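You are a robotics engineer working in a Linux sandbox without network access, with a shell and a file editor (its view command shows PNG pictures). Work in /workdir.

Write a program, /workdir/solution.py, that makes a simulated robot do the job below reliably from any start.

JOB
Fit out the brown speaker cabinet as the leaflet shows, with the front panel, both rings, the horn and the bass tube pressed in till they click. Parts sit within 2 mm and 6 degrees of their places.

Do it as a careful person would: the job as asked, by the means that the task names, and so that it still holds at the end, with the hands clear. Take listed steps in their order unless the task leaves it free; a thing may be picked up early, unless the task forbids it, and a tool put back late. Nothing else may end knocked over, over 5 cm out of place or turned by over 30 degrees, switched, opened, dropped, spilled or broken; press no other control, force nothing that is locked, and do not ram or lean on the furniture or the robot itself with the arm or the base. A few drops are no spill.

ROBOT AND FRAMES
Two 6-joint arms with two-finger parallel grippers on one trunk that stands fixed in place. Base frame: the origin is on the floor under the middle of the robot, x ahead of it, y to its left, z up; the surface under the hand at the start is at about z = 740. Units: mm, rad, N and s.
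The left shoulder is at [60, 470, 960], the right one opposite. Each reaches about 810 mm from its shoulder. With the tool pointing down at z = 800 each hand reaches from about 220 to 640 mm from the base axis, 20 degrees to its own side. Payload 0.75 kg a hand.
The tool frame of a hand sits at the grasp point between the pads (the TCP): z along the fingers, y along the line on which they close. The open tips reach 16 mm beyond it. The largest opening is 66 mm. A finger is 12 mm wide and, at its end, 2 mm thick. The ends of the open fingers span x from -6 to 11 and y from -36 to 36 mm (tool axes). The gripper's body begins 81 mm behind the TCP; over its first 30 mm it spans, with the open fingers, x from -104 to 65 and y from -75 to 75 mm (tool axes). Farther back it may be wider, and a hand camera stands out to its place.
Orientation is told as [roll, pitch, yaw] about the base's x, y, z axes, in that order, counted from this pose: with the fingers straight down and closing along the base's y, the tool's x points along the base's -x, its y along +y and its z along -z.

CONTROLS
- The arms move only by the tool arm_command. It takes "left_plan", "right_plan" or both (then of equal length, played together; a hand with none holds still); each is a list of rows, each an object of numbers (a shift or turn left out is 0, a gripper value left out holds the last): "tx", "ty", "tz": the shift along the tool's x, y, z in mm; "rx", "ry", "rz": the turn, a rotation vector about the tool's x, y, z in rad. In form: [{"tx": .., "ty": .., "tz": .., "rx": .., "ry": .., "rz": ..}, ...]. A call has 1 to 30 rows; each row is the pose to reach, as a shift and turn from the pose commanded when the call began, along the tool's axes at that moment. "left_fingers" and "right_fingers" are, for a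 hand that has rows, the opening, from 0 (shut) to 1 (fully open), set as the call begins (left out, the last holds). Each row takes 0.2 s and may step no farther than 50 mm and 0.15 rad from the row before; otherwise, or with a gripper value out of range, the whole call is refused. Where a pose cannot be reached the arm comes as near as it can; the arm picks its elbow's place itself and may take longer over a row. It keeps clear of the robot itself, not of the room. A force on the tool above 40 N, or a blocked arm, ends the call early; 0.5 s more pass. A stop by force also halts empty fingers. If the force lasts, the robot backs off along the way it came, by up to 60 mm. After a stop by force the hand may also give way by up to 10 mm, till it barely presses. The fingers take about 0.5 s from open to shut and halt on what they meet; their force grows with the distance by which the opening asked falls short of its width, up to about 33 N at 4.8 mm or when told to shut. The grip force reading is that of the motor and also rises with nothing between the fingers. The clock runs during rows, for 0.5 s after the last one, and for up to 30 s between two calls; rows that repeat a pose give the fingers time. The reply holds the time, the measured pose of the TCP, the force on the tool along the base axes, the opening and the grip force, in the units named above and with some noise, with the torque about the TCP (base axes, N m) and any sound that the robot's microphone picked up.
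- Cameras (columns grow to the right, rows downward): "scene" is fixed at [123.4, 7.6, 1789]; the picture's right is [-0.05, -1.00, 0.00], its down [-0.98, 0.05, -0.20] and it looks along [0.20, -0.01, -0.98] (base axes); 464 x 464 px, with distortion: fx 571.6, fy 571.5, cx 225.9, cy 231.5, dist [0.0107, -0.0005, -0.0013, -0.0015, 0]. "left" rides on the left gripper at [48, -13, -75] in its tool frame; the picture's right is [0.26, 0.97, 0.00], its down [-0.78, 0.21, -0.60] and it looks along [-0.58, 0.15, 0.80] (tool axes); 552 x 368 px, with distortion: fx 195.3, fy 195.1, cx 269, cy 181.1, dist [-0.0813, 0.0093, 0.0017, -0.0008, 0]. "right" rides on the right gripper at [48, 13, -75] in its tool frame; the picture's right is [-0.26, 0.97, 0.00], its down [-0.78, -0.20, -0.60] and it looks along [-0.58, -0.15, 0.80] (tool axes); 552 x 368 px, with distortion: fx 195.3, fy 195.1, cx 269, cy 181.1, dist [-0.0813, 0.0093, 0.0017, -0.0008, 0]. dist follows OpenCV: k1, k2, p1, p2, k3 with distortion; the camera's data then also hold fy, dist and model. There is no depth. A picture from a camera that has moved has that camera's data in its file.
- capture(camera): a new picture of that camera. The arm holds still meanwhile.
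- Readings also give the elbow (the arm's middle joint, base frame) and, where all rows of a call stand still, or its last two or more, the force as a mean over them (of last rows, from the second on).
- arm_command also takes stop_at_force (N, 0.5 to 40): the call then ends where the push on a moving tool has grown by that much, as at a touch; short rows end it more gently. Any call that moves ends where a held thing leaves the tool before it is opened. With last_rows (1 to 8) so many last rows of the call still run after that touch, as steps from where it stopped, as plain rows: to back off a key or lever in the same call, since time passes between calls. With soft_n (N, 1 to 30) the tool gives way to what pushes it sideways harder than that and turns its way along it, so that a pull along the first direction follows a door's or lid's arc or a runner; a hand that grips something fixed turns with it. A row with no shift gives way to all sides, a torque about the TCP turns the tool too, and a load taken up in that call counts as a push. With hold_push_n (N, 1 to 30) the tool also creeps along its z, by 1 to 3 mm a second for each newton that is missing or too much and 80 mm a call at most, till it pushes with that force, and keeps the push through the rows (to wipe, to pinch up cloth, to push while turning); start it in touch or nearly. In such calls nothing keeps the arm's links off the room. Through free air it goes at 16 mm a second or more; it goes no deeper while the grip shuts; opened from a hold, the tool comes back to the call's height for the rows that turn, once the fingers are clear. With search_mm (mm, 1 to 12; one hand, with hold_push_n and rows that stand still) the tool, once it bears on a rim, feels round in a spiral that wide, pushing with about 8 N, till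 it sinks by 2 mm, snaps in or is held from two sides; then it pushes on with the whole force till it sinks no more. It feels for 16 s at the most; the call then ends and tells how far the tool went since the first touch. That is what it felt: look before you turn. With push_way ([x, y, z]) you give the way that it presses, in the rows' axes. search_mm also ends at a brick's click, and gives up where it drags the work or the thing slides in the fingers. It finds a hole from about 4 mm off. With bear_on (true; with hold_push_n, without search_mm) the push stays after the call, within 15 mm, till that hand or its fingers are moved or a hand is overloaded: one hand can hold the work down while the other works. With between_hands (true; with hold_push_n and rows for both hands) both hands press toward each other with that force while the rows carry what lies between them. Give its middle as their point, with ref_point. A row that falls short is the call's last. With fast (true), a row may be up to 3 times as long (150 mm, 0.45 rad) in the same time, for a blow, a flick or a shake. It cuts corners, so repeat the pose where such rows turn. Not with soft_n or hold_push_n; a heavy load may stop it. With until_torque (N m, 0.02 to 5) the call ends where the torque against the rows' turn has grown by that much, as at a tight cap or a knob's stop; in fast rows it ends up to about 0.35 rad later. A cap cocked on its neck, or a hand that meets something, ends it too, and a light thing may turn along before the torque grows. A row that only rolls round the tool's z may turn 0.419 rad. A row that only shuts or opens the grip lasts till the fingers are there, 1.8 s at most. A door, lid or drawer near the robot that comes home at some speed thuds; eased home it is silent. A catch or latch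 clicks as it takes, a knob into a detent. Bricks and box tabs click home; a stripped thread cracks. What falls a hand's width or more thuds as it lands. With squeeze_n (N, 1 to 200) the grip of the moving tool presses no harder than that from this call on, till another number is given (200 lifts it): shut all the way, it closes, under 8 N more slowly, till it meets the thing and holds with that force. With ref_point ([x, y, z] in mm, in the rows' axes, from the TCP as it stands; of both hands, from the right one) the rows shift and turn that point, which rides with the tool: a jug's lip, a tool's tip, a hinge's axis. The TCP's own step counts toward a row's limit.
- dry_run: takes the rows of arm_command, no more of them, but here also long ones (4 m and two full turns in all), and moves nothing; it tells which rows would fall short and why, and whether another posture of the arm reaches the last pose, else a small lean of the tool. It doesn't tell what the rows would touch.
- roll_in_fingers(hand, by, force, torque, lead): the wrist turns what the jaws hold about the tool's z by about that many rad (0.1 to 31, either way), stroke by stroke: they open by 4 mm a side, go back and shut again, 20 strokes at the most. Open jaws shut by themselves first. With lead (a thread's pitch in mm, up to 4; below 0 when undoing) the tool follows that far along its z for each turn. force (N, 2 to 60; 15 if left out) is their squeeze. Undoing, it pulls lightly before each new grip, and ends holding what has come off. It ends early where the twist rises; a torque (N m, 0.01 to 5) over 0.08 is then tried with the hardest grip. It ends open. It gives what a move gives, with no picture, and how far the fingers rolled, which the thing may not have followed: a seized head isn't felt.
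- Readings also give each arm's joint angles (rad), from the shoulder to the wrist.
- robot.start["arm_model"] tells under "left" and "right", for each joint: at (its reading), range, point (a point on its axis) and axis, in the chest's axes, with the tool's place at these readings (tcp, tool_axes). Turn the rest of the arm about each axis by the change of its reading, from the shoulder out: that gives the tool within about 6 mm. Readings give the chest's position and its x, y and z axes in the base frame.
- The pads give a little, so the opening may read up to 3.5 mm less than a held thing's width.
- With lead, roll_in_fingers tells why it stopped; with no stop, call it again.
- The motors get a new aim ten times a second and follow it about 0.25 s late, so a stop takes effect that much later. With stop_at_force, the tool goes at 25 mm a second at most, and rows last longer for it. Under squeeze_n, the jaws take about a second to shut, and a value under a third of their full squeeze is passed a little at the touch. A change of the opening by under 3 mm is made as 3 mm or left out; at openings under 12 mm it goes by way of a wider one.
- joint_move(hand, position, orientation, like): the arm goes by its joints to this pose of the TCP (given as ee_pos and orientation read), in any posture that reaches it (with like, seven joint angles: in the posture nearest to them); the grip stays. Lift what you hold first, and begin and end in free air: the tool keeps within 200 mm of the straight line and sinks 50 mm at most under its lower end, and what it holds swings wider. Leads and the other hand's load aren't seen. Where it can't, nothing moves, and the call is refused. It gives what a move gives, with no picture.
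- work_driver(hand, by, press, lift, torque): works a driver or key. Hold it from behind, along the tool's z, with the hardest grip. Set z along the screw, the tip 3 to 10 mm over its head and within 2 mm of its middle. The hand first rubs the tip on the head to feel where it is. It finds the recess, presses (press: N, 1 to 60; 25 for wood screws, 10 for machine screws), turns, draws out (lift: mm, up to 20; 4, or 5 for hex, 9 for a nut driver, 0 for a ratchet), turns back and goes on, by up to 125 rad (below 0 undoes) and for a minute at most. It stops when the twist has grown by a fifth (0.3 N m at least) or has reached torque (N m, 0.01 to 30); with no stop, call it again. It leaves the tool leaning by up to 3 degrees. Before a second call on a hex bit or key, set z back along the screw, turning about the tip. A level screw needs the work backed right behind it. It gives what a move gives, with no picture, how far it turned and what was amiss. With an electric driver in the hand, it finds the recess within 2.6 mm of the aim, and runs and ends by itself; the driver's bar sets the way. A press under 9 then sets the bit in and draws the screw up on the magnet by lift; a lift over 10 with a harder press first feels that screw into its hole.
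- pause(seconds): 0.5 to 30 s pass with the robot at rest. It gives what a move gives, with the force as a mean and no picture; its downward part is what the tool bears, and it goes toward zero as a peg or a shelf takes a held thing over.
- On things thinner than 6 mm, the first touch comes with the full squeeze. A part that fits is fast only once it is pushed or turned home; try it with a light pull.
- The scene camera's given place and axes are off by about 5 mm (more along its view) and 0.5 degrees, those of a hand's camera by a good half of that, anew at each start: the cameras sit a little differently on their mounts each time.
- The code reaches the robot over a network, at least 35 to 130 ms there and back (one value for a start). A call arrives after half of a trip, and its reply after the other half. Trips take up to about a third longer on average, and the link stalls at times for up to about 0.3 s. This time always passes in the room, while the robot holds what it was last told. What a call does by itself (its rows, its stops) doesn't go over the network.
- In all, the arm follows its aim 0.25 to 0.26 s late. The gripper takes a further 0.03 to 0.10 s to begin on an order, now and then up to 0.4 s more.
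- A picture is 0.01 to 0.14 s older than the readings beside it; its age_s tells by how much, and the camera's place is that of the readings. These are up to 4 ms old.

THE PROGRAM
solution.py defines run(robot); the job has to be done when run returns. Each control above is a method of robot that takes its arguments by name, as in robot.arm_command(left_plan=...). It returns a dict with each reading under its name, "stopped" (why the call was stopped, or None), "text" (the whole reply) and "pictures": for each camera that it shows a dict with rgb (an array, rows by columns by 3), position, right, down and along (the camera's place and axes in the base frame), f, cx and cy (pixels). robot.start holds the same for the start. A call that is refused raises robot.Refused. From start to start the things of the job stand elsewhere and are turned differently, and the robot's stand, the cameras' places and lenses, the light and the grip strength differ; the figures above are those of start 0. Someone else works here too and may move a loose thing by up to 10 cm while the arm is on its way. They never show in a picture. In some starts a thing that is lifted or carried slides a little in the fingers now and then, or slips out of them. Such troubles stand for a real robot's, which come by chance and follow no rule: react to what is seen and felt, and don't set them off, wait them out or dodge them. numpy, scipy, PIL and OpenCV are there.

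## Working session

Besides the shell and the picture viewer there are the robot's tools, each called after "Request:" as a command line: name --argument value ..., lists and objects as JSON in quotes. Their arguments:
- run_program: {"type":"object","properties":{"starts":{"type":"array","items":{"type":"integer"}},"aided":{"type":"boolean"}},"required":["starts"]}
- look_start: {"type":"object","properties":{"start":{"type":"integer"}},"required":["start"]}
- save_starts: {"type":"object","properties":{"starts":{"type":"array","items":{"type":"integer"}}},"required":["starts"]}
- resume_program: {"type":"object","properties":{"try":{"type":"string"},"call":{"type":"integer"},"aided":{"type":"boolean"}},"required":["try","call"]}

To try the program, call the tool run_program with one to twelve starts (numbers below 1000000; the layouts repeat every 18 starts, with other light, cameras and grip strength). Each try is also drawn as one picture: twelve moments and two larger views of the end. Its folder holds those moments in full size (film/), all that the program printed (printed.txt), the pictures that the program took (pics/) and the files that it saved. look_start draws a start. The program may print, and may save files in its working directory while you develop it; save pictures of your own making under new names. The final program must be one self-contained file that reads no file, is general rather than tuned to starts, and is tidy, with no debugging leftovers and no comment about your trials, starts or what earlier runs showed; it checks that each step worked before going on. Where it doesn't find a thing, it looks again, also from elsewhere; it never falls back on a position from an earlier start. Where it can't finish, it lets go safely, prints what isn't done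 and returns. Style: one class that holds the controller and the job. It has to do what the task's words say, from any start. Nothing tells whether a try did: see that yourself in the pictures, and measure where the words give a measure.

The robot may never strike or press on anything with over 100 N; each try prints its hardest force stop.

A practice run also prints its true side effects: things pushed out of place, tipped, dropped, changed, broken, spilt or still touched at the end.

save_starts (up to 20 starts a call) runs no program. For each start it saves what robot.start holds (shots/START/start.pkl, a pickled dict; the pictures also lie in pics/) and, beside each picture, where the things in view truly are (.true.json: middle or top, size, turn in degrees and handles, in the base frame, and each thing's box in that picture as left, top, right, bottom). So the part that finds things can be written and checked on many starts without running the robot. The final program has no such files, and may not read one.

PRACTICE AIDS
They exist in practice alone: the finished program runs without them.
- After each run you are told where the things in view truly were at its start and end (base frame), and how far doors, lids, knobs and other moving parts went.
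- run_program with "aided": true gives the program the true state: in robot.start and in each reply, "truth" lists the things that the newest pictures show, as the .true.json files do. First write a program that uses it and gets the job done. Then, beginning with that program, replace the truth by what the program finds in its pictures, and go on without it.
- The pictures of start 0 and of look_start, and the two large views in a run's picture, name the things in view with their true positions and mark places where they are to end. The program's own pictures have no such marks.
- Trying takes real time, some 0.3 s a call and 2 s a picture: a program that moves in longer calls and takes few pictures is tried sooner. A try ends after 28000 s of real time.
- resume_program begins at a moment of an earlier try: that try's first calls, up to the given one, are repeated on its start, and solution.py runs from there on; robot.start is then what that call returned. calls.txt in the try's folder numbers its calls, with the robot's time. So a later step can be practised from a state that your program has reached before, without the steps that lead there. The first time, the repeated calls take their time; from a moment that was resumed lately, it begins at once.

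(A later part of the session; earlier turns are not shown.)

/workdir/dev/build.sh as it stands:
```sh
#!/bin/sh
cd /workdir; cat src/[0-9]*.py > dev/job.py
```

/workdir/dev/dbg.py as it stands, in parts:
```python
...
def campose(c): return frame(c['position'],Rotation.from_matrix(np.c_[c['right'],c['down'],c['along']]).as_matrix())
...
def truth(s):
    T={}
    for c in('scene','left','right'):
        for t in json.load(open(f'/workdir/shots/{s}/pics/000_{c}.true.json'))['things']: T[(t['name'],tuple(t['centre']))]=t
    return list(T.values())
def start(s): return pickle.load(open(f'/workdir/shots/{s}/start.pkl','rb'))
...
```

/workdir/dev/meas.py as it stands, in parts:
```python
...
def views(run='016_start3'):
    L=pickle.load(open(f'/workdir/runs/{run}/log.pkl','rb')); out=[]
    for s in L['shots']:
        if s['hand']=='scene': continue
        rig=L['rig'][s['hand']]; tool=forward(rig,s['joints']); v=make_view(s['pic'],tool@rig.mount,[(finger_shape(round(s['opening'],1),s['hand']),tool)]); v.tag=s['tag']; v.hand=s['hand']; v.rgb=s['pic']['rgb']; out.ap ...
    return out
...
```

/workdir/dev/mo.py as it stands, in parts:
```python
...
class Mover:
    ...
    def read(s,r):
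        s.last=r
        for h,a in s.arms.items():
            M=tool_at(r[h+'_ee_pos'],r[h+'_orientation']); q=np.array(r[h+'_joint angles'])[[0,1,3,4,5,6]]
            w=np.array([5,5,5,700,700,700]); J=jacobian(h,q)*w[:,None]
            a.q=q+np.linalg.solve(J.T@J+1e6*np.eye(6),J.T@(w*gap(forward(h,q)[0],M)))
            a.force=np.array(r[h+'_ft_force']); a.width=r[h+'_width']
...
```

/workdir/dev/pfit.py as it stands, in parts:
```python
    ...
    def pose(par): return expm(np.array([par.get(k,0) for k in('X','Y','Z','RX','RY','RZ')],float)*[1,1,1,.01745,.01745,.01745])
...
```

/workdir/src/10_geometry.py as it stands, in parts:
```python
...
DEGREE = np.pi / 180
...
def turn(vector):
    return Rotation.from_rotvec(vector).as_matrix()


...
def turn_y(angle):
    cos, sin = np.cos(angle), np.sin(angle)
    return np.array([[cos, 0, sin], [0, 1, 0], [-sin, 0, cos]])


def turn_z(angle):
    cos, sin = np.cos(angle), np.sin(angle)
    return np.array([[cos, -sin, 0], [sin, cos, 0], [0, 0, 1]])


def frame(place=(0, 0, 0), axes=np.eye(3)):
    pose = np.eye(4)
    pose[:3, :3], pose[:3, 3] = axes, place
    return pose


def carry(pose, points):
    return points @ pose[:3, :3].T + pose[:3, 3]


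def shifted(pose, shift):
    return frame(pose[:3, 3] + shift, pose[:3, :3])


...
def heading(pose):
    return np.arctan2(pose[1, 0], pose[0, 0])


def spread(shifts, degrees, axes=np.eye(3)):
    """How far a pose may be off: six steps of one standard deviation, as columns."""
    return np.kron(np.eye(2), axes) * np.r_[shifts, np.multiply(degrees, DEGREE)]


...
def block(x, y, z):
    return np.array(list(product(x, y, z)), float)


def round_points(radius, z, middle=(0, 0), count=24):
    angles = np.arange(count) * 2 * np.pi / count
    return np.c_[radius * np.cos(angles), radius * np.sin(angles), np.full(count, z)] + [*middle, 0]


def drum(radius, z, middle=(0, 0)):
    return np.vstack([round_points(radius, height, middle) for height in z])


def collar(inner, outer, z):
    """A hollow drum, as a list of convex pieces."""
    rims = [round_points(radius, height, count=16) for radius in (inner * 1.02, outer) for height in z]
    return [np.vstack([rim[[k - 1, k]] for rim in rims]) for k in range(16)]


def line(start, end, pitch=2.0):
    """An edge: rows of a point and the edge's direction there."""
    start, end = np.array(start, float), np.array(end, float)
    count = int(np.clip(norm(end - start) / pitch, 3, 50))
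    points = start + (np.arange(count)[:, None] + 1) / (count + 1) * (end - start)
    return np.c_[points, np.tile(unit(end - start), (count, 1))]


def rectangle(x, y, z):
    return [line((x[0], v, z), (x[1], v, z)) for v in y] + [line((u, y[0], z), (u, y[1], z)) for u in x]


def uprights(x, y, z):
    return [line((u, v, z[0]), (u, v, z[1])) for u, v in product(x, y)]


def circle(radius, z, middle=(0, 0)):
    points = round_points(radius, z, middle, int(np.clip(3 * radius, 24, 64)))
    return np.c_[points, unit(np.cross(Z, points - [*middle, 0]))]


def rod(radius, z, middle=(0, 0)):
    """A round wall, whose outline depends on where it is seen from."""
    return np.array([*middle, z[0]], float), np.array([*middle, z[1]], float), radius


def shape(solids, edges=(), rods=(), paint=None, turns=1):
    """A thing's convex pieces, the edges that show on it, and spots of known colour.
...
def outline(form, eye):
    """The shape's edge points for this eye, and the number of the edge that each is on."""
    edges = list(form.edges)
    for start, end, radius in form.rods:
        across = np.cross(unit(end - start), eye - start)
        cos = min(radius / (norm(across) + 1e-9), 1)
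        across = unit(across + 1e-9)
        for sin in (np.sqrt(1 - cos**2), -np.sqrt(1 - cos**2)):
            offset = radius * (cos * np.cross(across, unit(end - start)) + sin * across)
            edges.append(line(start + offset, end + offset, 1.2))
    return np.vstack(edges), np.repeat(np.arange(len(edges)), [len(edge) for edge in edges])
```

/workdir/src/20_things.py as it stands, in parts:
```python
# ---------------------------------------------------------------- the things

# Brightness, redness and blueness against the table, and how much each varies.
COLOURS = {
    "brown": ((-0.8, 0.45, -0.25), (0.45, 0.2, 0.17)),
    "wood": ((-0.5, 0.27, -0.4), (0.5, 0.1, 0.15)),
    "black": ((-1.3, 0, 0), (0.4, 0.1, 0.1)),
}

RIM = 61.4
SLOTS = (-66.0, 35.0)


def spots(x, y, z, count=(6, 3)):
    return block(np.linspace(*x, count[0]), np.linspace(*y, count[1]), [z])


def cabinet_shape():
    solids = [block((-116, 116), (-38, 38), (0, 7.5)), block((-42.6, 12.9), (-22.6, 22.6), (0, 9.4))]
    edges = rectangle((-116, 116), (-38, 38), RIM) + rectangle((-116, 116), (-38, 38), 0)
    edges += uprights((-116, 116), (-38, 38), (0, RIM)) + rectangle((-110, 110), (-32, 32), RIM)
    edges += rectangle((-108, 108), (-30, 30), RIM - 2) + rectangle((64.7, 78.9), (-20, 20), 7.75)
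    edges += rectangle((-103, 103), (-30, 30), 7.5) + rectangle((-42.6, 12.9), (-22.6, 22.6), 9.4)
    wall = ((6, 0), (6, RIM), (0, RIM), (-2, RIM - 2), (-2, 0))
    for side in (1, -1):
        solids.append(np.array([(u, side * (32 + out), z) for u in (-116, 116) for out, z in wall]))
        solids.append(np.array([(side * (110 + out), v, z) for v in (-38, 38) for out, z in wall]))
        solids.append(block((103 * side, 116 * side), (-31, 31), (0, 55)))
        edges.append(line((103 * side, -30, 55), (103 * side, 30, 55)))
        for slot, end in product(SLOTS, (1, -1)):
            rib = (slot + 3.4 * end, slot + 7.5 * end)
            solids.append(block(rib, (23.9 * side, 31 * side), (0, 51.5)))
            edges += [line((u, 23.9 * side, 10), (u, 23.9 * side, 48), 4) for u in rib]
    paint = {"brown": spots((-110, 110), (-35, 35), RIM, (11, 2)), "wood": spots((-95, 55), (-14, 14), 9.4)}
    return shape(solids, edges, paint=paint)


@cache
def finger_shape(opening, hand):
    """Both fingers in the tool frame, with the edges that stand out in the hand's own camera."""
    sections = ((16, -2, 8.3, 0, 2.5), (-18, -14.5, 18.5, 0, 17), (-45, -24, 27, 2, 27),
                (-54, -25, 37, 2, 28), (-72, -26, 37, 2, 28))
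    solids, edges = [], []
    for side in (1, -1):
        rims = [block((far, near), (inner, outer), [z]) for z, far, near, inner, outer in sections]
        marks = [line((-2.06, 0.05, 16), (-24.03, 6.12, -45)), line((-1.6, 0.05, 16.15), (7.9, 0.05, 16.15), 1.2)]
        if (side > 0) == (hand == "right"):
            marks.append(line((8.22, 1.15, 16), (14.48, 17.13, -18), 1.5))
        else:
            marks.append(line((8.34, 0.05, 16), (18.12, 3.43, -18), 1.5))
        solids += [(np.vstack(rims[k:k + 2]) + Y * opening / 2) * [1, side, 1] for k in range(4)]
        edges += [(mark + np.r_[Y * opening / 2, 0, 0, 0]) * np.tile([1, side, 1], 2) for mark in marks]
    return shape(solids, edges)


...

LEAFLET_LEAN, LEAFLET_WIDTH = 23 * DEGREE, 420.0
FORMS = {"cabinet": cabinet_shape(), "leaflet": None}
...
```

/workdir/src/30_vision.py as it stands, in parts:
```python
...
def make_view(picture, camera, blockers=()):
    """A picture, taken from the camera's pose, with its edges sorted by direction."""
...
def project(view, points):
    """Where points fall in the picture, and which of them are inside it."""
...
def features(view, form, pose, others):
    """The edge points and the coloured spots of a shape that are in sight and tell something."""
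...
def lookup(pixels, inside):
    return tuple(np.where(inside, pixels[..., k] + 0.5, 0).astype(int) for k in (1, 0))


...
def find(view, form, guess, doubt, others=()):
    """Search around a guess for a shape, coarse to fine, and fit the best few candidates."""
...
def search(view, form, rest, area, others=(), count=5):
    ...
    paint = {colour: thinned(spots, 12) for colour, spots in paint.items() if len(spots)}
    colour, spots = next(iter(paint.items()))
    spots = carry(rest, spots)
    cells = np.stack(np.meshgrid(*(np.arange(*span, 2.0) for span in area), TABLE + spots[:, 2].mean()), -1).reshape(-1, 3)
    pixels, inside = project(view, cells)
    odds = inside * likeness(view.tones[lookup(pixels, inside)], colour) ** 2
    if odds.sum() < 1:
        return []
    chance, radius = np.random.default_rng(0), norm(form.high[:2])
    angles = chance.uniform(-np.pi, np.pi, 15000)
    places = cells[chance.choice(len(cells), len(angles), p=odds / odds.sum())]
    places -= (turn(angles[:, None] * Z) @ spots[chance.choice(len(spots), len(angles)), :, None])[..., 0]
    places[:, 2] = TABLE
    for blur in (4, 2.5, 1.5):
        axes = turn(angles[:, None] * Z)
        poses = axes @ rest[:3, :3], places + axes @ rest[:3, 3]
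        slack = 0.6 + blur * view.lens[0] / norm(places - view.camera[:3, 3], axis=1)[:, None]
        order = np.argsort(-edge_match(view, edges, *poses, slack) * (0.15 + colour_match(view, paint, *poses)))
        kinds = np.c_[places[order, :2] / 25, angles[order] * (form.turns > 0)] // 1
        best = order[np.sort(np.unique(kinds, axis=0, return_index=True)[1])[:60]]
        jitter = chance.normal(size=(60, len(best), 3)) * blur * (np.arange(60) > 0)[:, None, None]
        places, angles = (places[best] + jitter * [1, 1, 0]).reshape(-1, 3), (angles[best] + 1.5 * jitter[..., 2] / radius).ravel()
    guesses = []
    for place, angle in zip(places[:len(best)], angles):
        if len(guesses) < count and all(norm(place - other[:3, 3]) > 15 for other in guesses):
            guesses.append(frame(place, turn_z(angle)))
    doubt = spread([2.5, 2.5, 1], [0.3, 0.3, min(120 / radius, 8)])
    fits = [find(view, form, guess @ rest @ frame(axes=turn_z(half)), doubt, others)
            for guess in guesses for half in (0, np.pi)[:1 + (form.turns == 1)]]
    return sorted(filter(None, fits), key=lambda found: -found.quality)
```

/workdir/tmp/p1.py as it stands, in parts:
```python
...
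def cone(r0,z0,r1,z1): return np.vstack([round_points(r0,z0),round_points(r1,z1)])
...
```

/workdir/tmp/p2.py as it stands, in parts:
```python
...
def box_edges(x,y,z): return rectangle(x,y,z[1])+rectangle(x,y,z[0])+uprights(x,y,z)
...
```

View /workdir/tmp/a.png

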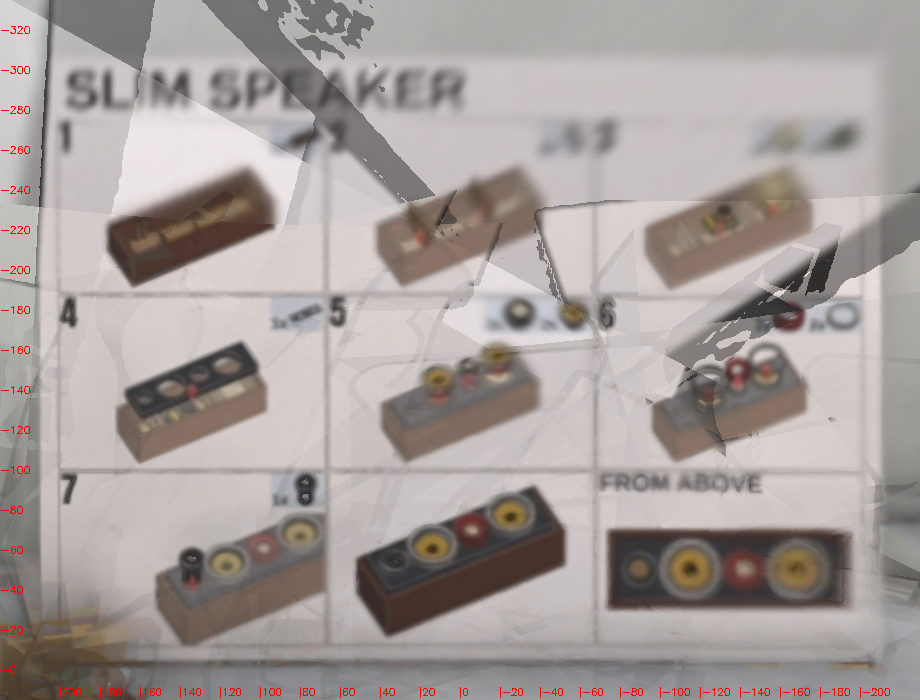

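```bash
cd /workdir; python3 - <<'E'
p='/workdir/src/10_geometry.py'; s=open(p).read()
s=s.replace('''def collar(''','''def cone(radii, z):
    return np.vstack([round_points(radius, height) for radius, height in zip(radii, z)])


def collar(''')
s=s.replace('''def circle(radius''','''def box_edges(x, y, z):
    return rectangle(x, y, z[1]) + rectangle(x, y, z[0]) + uprights(x, y, z)


def carry_edge(pose, edge):
    return np.c_[carry(pose, edge[:, :3]), edge[:, 3:] @ pose[:3, :3].T]


def spots(x, y, z, count):
    return block(np.linspace(*x, count[0]), np.linspace(*y, count[1]), [z])


def circle(radius''')
s=s.replace("return np.array([*middle, z[0]], float), np.array([*middle, z[1]], float), radius","return block([middle[0]], [middle[1]], z), radius").replace("for start, end, radius in form.rods","for (start, end), radius in form.rods")
open(p,'w').write(s)
p='/workdir/src/20_things.py'; s=open(p).read()
a=s.index('@cache\ndef finger_shape'); b=s.index('LEAFLET_LEAN, LEAFLET_WIDTH')
hand=s[a:b].rstrip()
open('/workdir/src/15_hand.py','w').write('# ---------------------------------------------------------------- the hand\n\n\n'+hand+'\n\n\n')
open(p,'w').write('''# ---------------------------------------------------------------- the things

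# Brightness, redness and blueness against the table, and how much each varies.
COLOURS = {
    "brown": ((-0.8, 0.45, -0.25), (0.45, 0.2, 0.17)),
    "wood": ((-0.5, 0.27, -0.4), (0.5, 0.1, 0.15)),
    "black": ((-1.1, 0, 0), (0.45, 0.1, 0.1)),
    "grey": ((-0.7, 0, 0.05), (0.35, 0.08, 0.08)),
    "yellow": ((0, 0.2, -0.9), (0.4, 0.12, 0.35)),
    "green": ((-0.5, -0.5, -0.3), (0.4, 0.3, 0.2)),
    "cream": ((0.2, 0.05, -0.3), (0.3, 0.06, 0.12)),
    "red": ((-0.9, 0.9, 0), (0.4, 0.35, 0.15)),
    "silver": ((0.1, 0, 0), (0.35, 0.08, 0.08)),
    "gold": ((0, 0.05, -0.2), (0.5, 0.08, 0.15)),
    "paper": ((0.2, 0.05, 0), (0.3, 0.08, 0.08)),
}

# The cabinet's x axis points to the end marked FOAM; a part's axes are the cabinet's when it is in its place.
RIM, PANEL_TOP = 62.0, 71.0
SLOTS = (-66.0, 35.0)
HOLES = ((-86.0, 12.2), (-37.0, 22.4), (14.0, 13.4), (65.0, 22.4))
LEAFLET_LEAN, LEAFLET_WIDTH = 16 * DEGREE, 420.0


def cabinet_shape():
    solids = [block((-116, 116), (-38, 38), (0, 8.1)), block((-42.6, 12.9), (-22.6, 22.6), (0, 10))]
    edges = box_edges((-116, 116), (-38, 38), (0.6, RIM)) + rectangle((-110, 110), (-32, 32), RIM)
    edges += rectangle((-108, 108), (-30, 30), RIM - 2) + rectangle((64.7, 78.9), (-20, 20), 8.35)
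    edges += rectangle((-103, 103), (-30, 30), 8.1) + rectangle((-42.6, 12.9), (-22.6, 22.6), 10)
    wall = ((6, 0), (6, RIM), (0, RIM), (-2, RIM - 2), (-2, 0))
    for side in (1, -1):
        solids.append(np.array([(u, side * (32 + out), z) for u in (-116, 116) for out, z in wall]))
        solids.append(np.array([(side * (110 + out), v, z) for v in (-38, 38) for out, z in wall]))
        solids.append(block((103 * side, 116 * side), (-31, 31), (0, 55.3)))
        edges.append(line((103 * side, -30, 55.3), (103 * side, 30, 55.3)))
        for slot, end in product(SLOTS, (1, -1)):
            rib = (slot + 3.4 * end, slot + 7.5 * end)
            solids.append(block(rib, (23.9 * side, 31 * side), (0, 52)))
            edges += [line((u, 23.9 * side, 10), (u, 23.9 * side, 48), 4) for u in rib]
    paint = {"brown": spots((-110, 110), (-35, 35), RIM, (11, 2)), "wood": spots((-95, 55), (-14, 14), 10, (6, 3))}
    return shape(solids, edges, paint=paint)


def leaflet_shape():
    sheet = frame(axes=turn_y(LEAFLET_LEAN) @ [[0, 0, -1], [0, 1, 0], [1, 0, 0]])
    edges = rectangle((5, 306), (-210, 210), 0) + rectangle((30.4, 70.2), (-194.8, -73.6), 0)
    dark = np.array([(36, -90), (64, -90), (37, -142), (63, -142), (36, 30), (48, 0), (60, -35), (225, 125)])
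    paint = {"black": np.c_[dark, 0 * dark[:, 0]], "yellow": block((44, 56), (-115, -168), [0]),
             "paper": block((22, 110, 195), (190, 60, -60, -190), [0])}
    return shape([carry(sheet, block((0, 306), (-210, 210), (-3, 0)))], [carry_edge(sheet, edge) for edge in edges],
                 paint={colour: carry(sheet, points) for colour, points in paint.items()})


def stand_shape():
    walls = [block((24 * side + 3.6 * end, 24 * side + 5.4 * end), (-24, 24), (0, 15.6))
             for side, end in product((1, -1), (1, -1))]
    edges = rectangle((-38, 38), (-24, 24), 4.5) + [line((x, -24, 15.5), (x, 24, 15.5)) for x in (-28, -20, 20, 28)]
    return shape([block((-38, 38), (-24, 24), (0, 4.5)), *walls], edges + rectangle((-38, 38), (-24, 24), 0.6),
                 paint={"black": spots((-14, 14), (-18, 18), 4.5, (3, 4))}, turns=2)


def brace_shape():
    faces, ends = (-2.95, 2.95), (-29.2, 29.2)
    solids = [block(faces, (10 * side, 29.2 * side), (0, 46.8)) for side in (1, -1)]
    solids += [block(faces, ends, z) for z in ((0, 13.4), (33.4, 46.8))]
    holes = [carry_edge(frame((x, 0, 23.4), turn_y(np.pi / 2)), circle(11.2, 0)) for x in faces]
    paint = np.vstack([spots((0, 0), (-25, 25), 46.8, (1, 7)), block(faces, (-20, 20), (20, 40))])
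    return shape(solids, box_edges(faces, ends, (0.2, 46.8)) + holes, paint={"wood": paint}, turns=2)


def foam_shape():
    size = (-18.5, 18.5), (-23.55, 23.55), (1.2, 34.7)
    paint = {"cream": spots((-14, 14), (-19, 19), 34.7, (3, 4))}
    return shape([block(*size)], box_edges(*size), paint=paint, turns=2)


def board_shape():
    capacitor, coil = frame((-14, 0, 7.25), turn(X * np.pi / 2)), (8, 0)
    solids = [block((-23.2, 23.2), (-18.2, 18.2), (0, 1)), drum(10.8, (0, 22), coil), drum(11.9, (20.5, 22), coil),
              carry(capacitor, drum(5.05, (-12.9, 12.9)))]
    edges = rectangle((-23.2, 23.2), (-18.25, 18.25), 0.8) + [circle(11.86, 21.9, coil), circle(11.86, 2.3, coil)]
    edges += [carry_edge(capacitor, circle(5.05, end)) for end in (-12.9, 12.9)]
    rods = [rod(10.8, (4, 19), coil), (carry(capacitor, block([0], [0], (-12.9, 12.9))), 5.05)]
    paint = {"green": block((-20, -5, 8, 20), (-15.5, 15.5), [1]), "yellow": spots((-14, -14), (-9, 9), 12.3, (1, 4)),
             "black": round_points(6, 22, coil, 4)}
    return shape(solids, edges, rods, paint)


def panel_shape():
    size = (-107.45, 107.45), (-29.55, 29.55), (0, 15.65)
    edges = box_edges(*size) + [circle(radius, 15.65, (u, 0)) for u, radius in HOLES]
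    return shape([block(*size)], edges, paint={"grey": block((-100, -68, -8, 14, 36, 92), (-23, 23), [15.65])})


def woofer_shape():
    solids = [drum(25.85, (23.4, 24.1)), *collar(21, 25.7, (23.4, 29)), drum(16.1, (0, 11.5)),
              cone((12, 21.5), (11.5, 23.4))]
    edges = [circle(18.55, 28.6), circle(25.9, 29.3), circle(25.85, 23.4), circle(6.75, 24.2), circle(16.15, 0.6)]
    paint = {"yellow": round_points(13, 26.5, count=10), "black": round_points(23, 29.3, count=10)}
    return shape(solids, edges, [rod(16.15, (0.6, 11.5))], paint, turns=0)


def tweeter_shape():
    solids = [drum(15.8, (11.75, 17.5)), drum(12.6, (0, 11.75)), cone((7, 3), (17.5, 22.5))]
    edges = [circle(15.9, 17.5), circle(15.65, 11.75), circle(7.5, 17.5), circle(12.3, 0.6)]
    paint = {"grey": round_points(12, 17.5, count=10), "gold": round_points(2.5, 22.5, count=3)}
    return shape(solids, edges, paint=paint, turns=0)


def ring_shape():
    edges = [circle(29.25, 10), circle(23.4, 10), circle(29.5, 0.6), circle(23.4, 6.8)]
    return shape(collar(23.4, 29.3, (6.8, 10)) + collar(26.5, 29.3, (0, 6.8)), edges,
                 paint={"silver": round_points(26.3, 10, count=12)}, turns=0)


def horn_shape():
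    edges = [circle(19.33, 14), circle(19.33, 0.6), circle(9.3, 8.45), circle(14.95, 14)]
    return shape(collar(15, 19.3, (0, 14)) + collar(9.3, 15, (8, 8.4)), edges, [rod(19.33, (0.6, 14))],
                 {"red": round_points(16.5, 14, count=12)}, turns=0)


def tube_shape():
    solids = [drum(15.85, (36.3, 43.9)), drum(11.55, (2.9, 36.3)), cone((9.75, 11.55), (0, 2.9))]
    edges = [circle(15.85, 43.9), circle(15.85, 36.3), circle(9.75, 0), circle(11.55, 2.9)]
    paint = np.vstack([round_points(11.55, z, count=7) for z in (8, 19, 30)] + [round_points(12, 43.9, count=5)])
    return shape(solids, edges, [rod(11.55, (2.9, 36.3)), rod(15.85, (36.3, 43.9))], {"black": paint}, turns=0)


FORMS = {"cabinet": cabinet_shape(), "leaflet": leaflet_shape(), "stand": stand_shape(), "brace": brace_shape(),
         "foam": foam_shape(), "board": board_shape(), "panel": panel_shape(), "woofer": woofer_shape(),
         "tweeter": tweeter_shape(), "ring": ring_shape(), "horn": horn_shape(), "tube": tube_shape()}


def thing(name):
    return Record(name=name, form=FORMS[name], pose=None)


''')
p='/workdir/src/30_vision.py'; s=open(p).read()
s=s.replace("angles[order] * (form.turns > 0)]","angles[order] * (turns > 0)]").replace("(form.turns == 1)","(turns == 1)")
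s=s.replace("    chance, radius = np.random.default_rng(0), norm(form.high[:2])","    chance, radius = np.random.default_rng(0), norm(carry(rest, form.corners)[:, :2], axis=1).max()\n    turns = form.turns if abs(rest[2, 2]) > 0.9 else 1")
s=s.replace("find(view, form, guess @ rest @ frame(axes=turn_z(half)), doubt, others)","find(view, form, guess @ frame(axes=turn_z(half)) @ rest, doubt, others)")
open(p,'w').write(s)
E
sh dev/build.sh
cat >> dev/dbg.py <<'E'
LYING=frame([0,0,13.6],turn_y(84*DEGREE))@frame([0,0,-22])
def true_things(T):
    """(name,pose) in my frames; board/tube heading ambiguous"""
    out=[]
    for t in T:
        n=t['name']; key={'brown speaker cabinet':'cabinet','green crossover board':'board','foam block':'foam','cabinet brace':'brace','woofer':'woofer','tweeter':'tweeter','grey front panel':'panel','silver trim ring':'ring','red tweeter horn':'horn','black bass tube':'tube','speaker leaflet':'leaflet','brace stand':'stand'}.get(n)
        if not key: continue
        P=frame([*t['centre'][:2],740],turn_z((t['yaw']+90)*DEGREE))
        if key=='brace': P=shifted(P,5*Z)
        if key=='leaflet': P=P@frame([-64.6,0,0])
        if key=='tube': P=P@frame(axes=turn_z(np.pi))@LYING
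        out.append((key,P))
    return out
def scene_view(s,pic=None):
    pic=pic or start(s)['pictures']['scene']; v=make_view(pic,campose(pic)); C=dict(true_things(truth(s)))['cabinet']
    f=find(v,FORMS['cabinet'],C,spread([9,9,5],[.3,.3,.7])); v.camera=C@inv(frame(f.pose[:3,3],turn_z(heading(f.pose))))@v.camera; return v
E
cat > tmp/col.py <<'E'
import sys; sys.path.insert(0,'/workdir/dev')
from meas import *
import collections
D=collections.defaultdict(list)
def take(v,TT,src,sp):
    for n,P in TT:
        oth=[(FORMS[m],Q) for m,Q in TT if Q is not P and m!='leaflet']
        if norm(P[:3,3]-v.camera[:3,3])>330 and src=='hand' and n!='leaflet': continue
        f=find(v,FORMS[n],P,sp,oth)
        if not f or f.on_edge<.6 or f.count<40: continue
        D[n,'edge',src].append(f.on_edge)
        for c,S in features(v,FORMS[n],f.pose,oth)[1].items():
            px,ins=project(v,carry(f.pose,S)); D[n,c,src]+=list(v.tones[lookup(px,ins)])
TT=[(n,P if n!='cabinet' else shifted(P,[-84,9,0])) for n,P in true_things(truth(3))]
for v in views()[6::2]: v.camera=shifted(v.camera,.6*Z); take(v,TT,'hand',spread([1,1,.5],[.2,.2,1]))
for s in range(18):
    TT=true_things(truth(s)); take(scene_view(s),TT,'scene',spread([2,2,1],[.2,.2,1]))
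pickle.dump(dict(D),open('tmp/col.pkl','wb'))
for k in sorted(D):
    a=np.array(D[k]); print(*k,len(a),*(np.percentile(a,[8,50,92],axis=0).T if a.ndim>1 else [np.percentile(a,[8,50,92])]))
E
time python3 tmp/col.py
```

```text
board black hand 71 [-0.95 -0.8  -0.25] [0.   0.01 0.03] [-0.01  0.01  0.04]
board black scene 64 [-0.91 -0.67 -0.55] [-0.01  0.    0.02] [-0.01  0.02  0.04]
board edge hand 23 [0.74 0.83 0.88]
board edge scene 16 [0.8  0.84 0.91]
board green hand 108 [-0.6  -0.39 -0.12] [-0.65 -0.51 -0.2 ] [-0.45 -0.36 -0.23]
board green scene 110 [-0.5  -0.31 -0.14] [-0.43 -0.31 -0.16] [-0.37 -0.23 -0.16]
board yellow hand 67 [-0.02  0.1   0.19] [0.15 0.19 0.21] [-1.22 -0.92 -0.65]
board yellow scene 64 [-0.01  0.18  0.28] [0.13 0.17 0.18] [-0.97 -0.84 -0.57]
brace edge hand 24 [0.8  0.85 0.92]
brace edge scene 35 [0.7  0.81 0.9 ]
brace wood hand 240 [-0.73 -0.27 -0.03] [0.14 0.17 0.19] [-0.3  -0.27 -0.18]
brace wood scene 385 [-0.62 -0.08  0.12] [0.13 0.16 0.19] [-0.3  -0.23 -0.18]
cabinet brown hand 288 [-0.71 -0.48 -0.14] [0.16 0.27 0.35] [-0.22 -0.15 -0.07]
cabinet brown scene 352 [-0.67 -0.4  -0.23] [0.02 0.27 0.33] [-0.21 -0.13  0.01]
cabinet edge hand 23 [0.72 0.84 0.91]
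cabinet edge scene 16 [0.66 0.8  0.94]
cabinet wood hand 73 [-0.9  -0.44 -0.28] [0.18 0.19 0.2 ] [-0.27 -0.25 -0.23]
cabinet wood scene 256 [-0.57 -0.33 -0.18] [0.04 0.18 0.2 ] [-0.27 -0.25 -0.02]
foam cream hand 97 [0.1  0.26 0.37] [0.05 0.06 0.06] [-0.24 -0.23 -0.21]
foam cream scene 156 [0.23 0.31 0.41] [0.03 0.06 0.06] [-0.24 -0.22 -0.19]
foam edge hand 12 [0.66 0.82 0.94]
foam edge scene 13 [0.72 0.91 0.99]
horn edge hand 22 [0.79 0.88 0.95]
horn edge scene 18 [0.78 0.85 0.91]
horn red hand 233 [-0.88 -0.74 -0.53] [0.6  0.8  0.92] [-0.04 -0.02  0.01]
horn red scene 216 [-0.8  -0.67 -0.51] [0.63 0.73 0.8 ] [-0.03 -0.01  0.01]
leaflet black hand 132 [-1.01 -0.9  -0.78] [0.04 0.15 0.3 ] [-0.13 -0.    0.04]
leaflet black scene 72 [-1.11 -0.94 -0.31] [0.   0.19 0.29] [-0.24 -0.05  0.03]
leaflet edge hand 25 [0.95 0.99 1.  ]
leaflet edge scene 9 [0.67 0.81 0.95]
leaflet paper hand 97 [0.13 0.23 0.39] [0.03 0.03 0.04] [-0.02 -0.01  0.01]
leaflet paper scene 108 [-0.57  0.23  0.41] [0.01 0.04 0.04] [-0.02 -0.01  0.  ]
leaflet yellow hand 69 [-0.32 -0.21 -0.1 ] [0.17 0.21 0.23] [-0.72 -0.58 -0.37]
leaflet yellow scene 36 [-0.86 -0.45 -0.29] [-0.01  0.17  0.19] [-0.45 -0.36  0.03]
panel edge hand 19 [0.79 0.92 0.95]
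panel edge scene 8 [0.66 0.75 0.79]
panel grey hand 133 [-0.7  -0.56 -0.38] [-0.01  0.    0.02] [0.03 0.05 0.07]
panel grey scene 96 [-0.66 -0.51 -0.35] [-0.02 -0.01  0.01] [0.04 0.06 0.07]
ring edge hand 37 [0.7  0.78 0.97]
ring edge scene 35 [0.96 0.99 1.  ]
ring silver hand 336 [-0.68 -0.14  0.36] [-0.    0.02  0.1 ] [-0.02  0.    0.04]
ring silver scene 420 [0.06 0.32 0.56] [-0.01  0.    0.02] [0.02 0.04 0.05]
stand black hand 36 [-1.32 -1.13 -0.95] [-0.01  0.01  0.02] [0.03 0.04 0.06]
stand black scene 94 [-1.01 -0.8  -0.64] [-0.02  0.    0.07] [-0.07  0.05  0.07]
stand edge hand 13 [0.66 0.82 0.87]
stand edge scene 12 [0.69 0.82 0.93]
tube black hand 136 [-1.59 -1.09 -0.59] [-0.02  0.    0.02] [-0.02  0.01  0.03]
tube black scene 217 [-1.2  -0.87 -0.41] [-0.02 -0.    0.02] [-0.02  0.01  0.04]
tube edge hand 13 [0.68 0.76 0.89]
tube edge scene 14 [0.68 0.83 0.94]
tweeter edge hand 6 [0.65 0.72 0.82]
tweeter edge scene 13 [0.69 0.72 0.78]
tweeter gold hand 18 [-0.21  0.03  0.46] [0.02 0.04 0.06] [-0.2  -0.13 -0.05]
tweeter gold scene 39 [-0.08  0.15  0.43] [0.02 0.05 0.06] [-0.16 -0.11 -0.05]
tweeter grey hand 56 [-1.09 -0.79 -0.5 ] [0.01 0.02 0.03] [-0.01  0.02  0.04]
tweeter grey scene 130 [-1.04 -0.82 -0.51] [-0.01  0.01  0.04] [-0.06 -0.    0.03]
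woofer black hand 138 [-1.28 -1.06 -0.7 ] [0.01 0.03 0.12] [-0.11 -0.    0.03]
woofer black scene 250 [-1.16 -0.91 -0.6 ] [0.01 0.03 0.08] [-0.18 -0.06  0.03]
woofer edge hand 16 [0.68 0.88 0.93]
woofer edge scene 25 [0.69 0.92 0.97]
woofer yellow hand 147 [-0.64 -0.04  0.11] [0.1  0.21 0.23] [-0.87 -0.74 -0.18]
woofer yellow scene 250 [-0.33 -0.02  0.13] [0.17 0.21 0.23] [-0.87 -0.77 -0.44]
real	0m45.532s
user	0m55.219s
sys	0m1.301s
```

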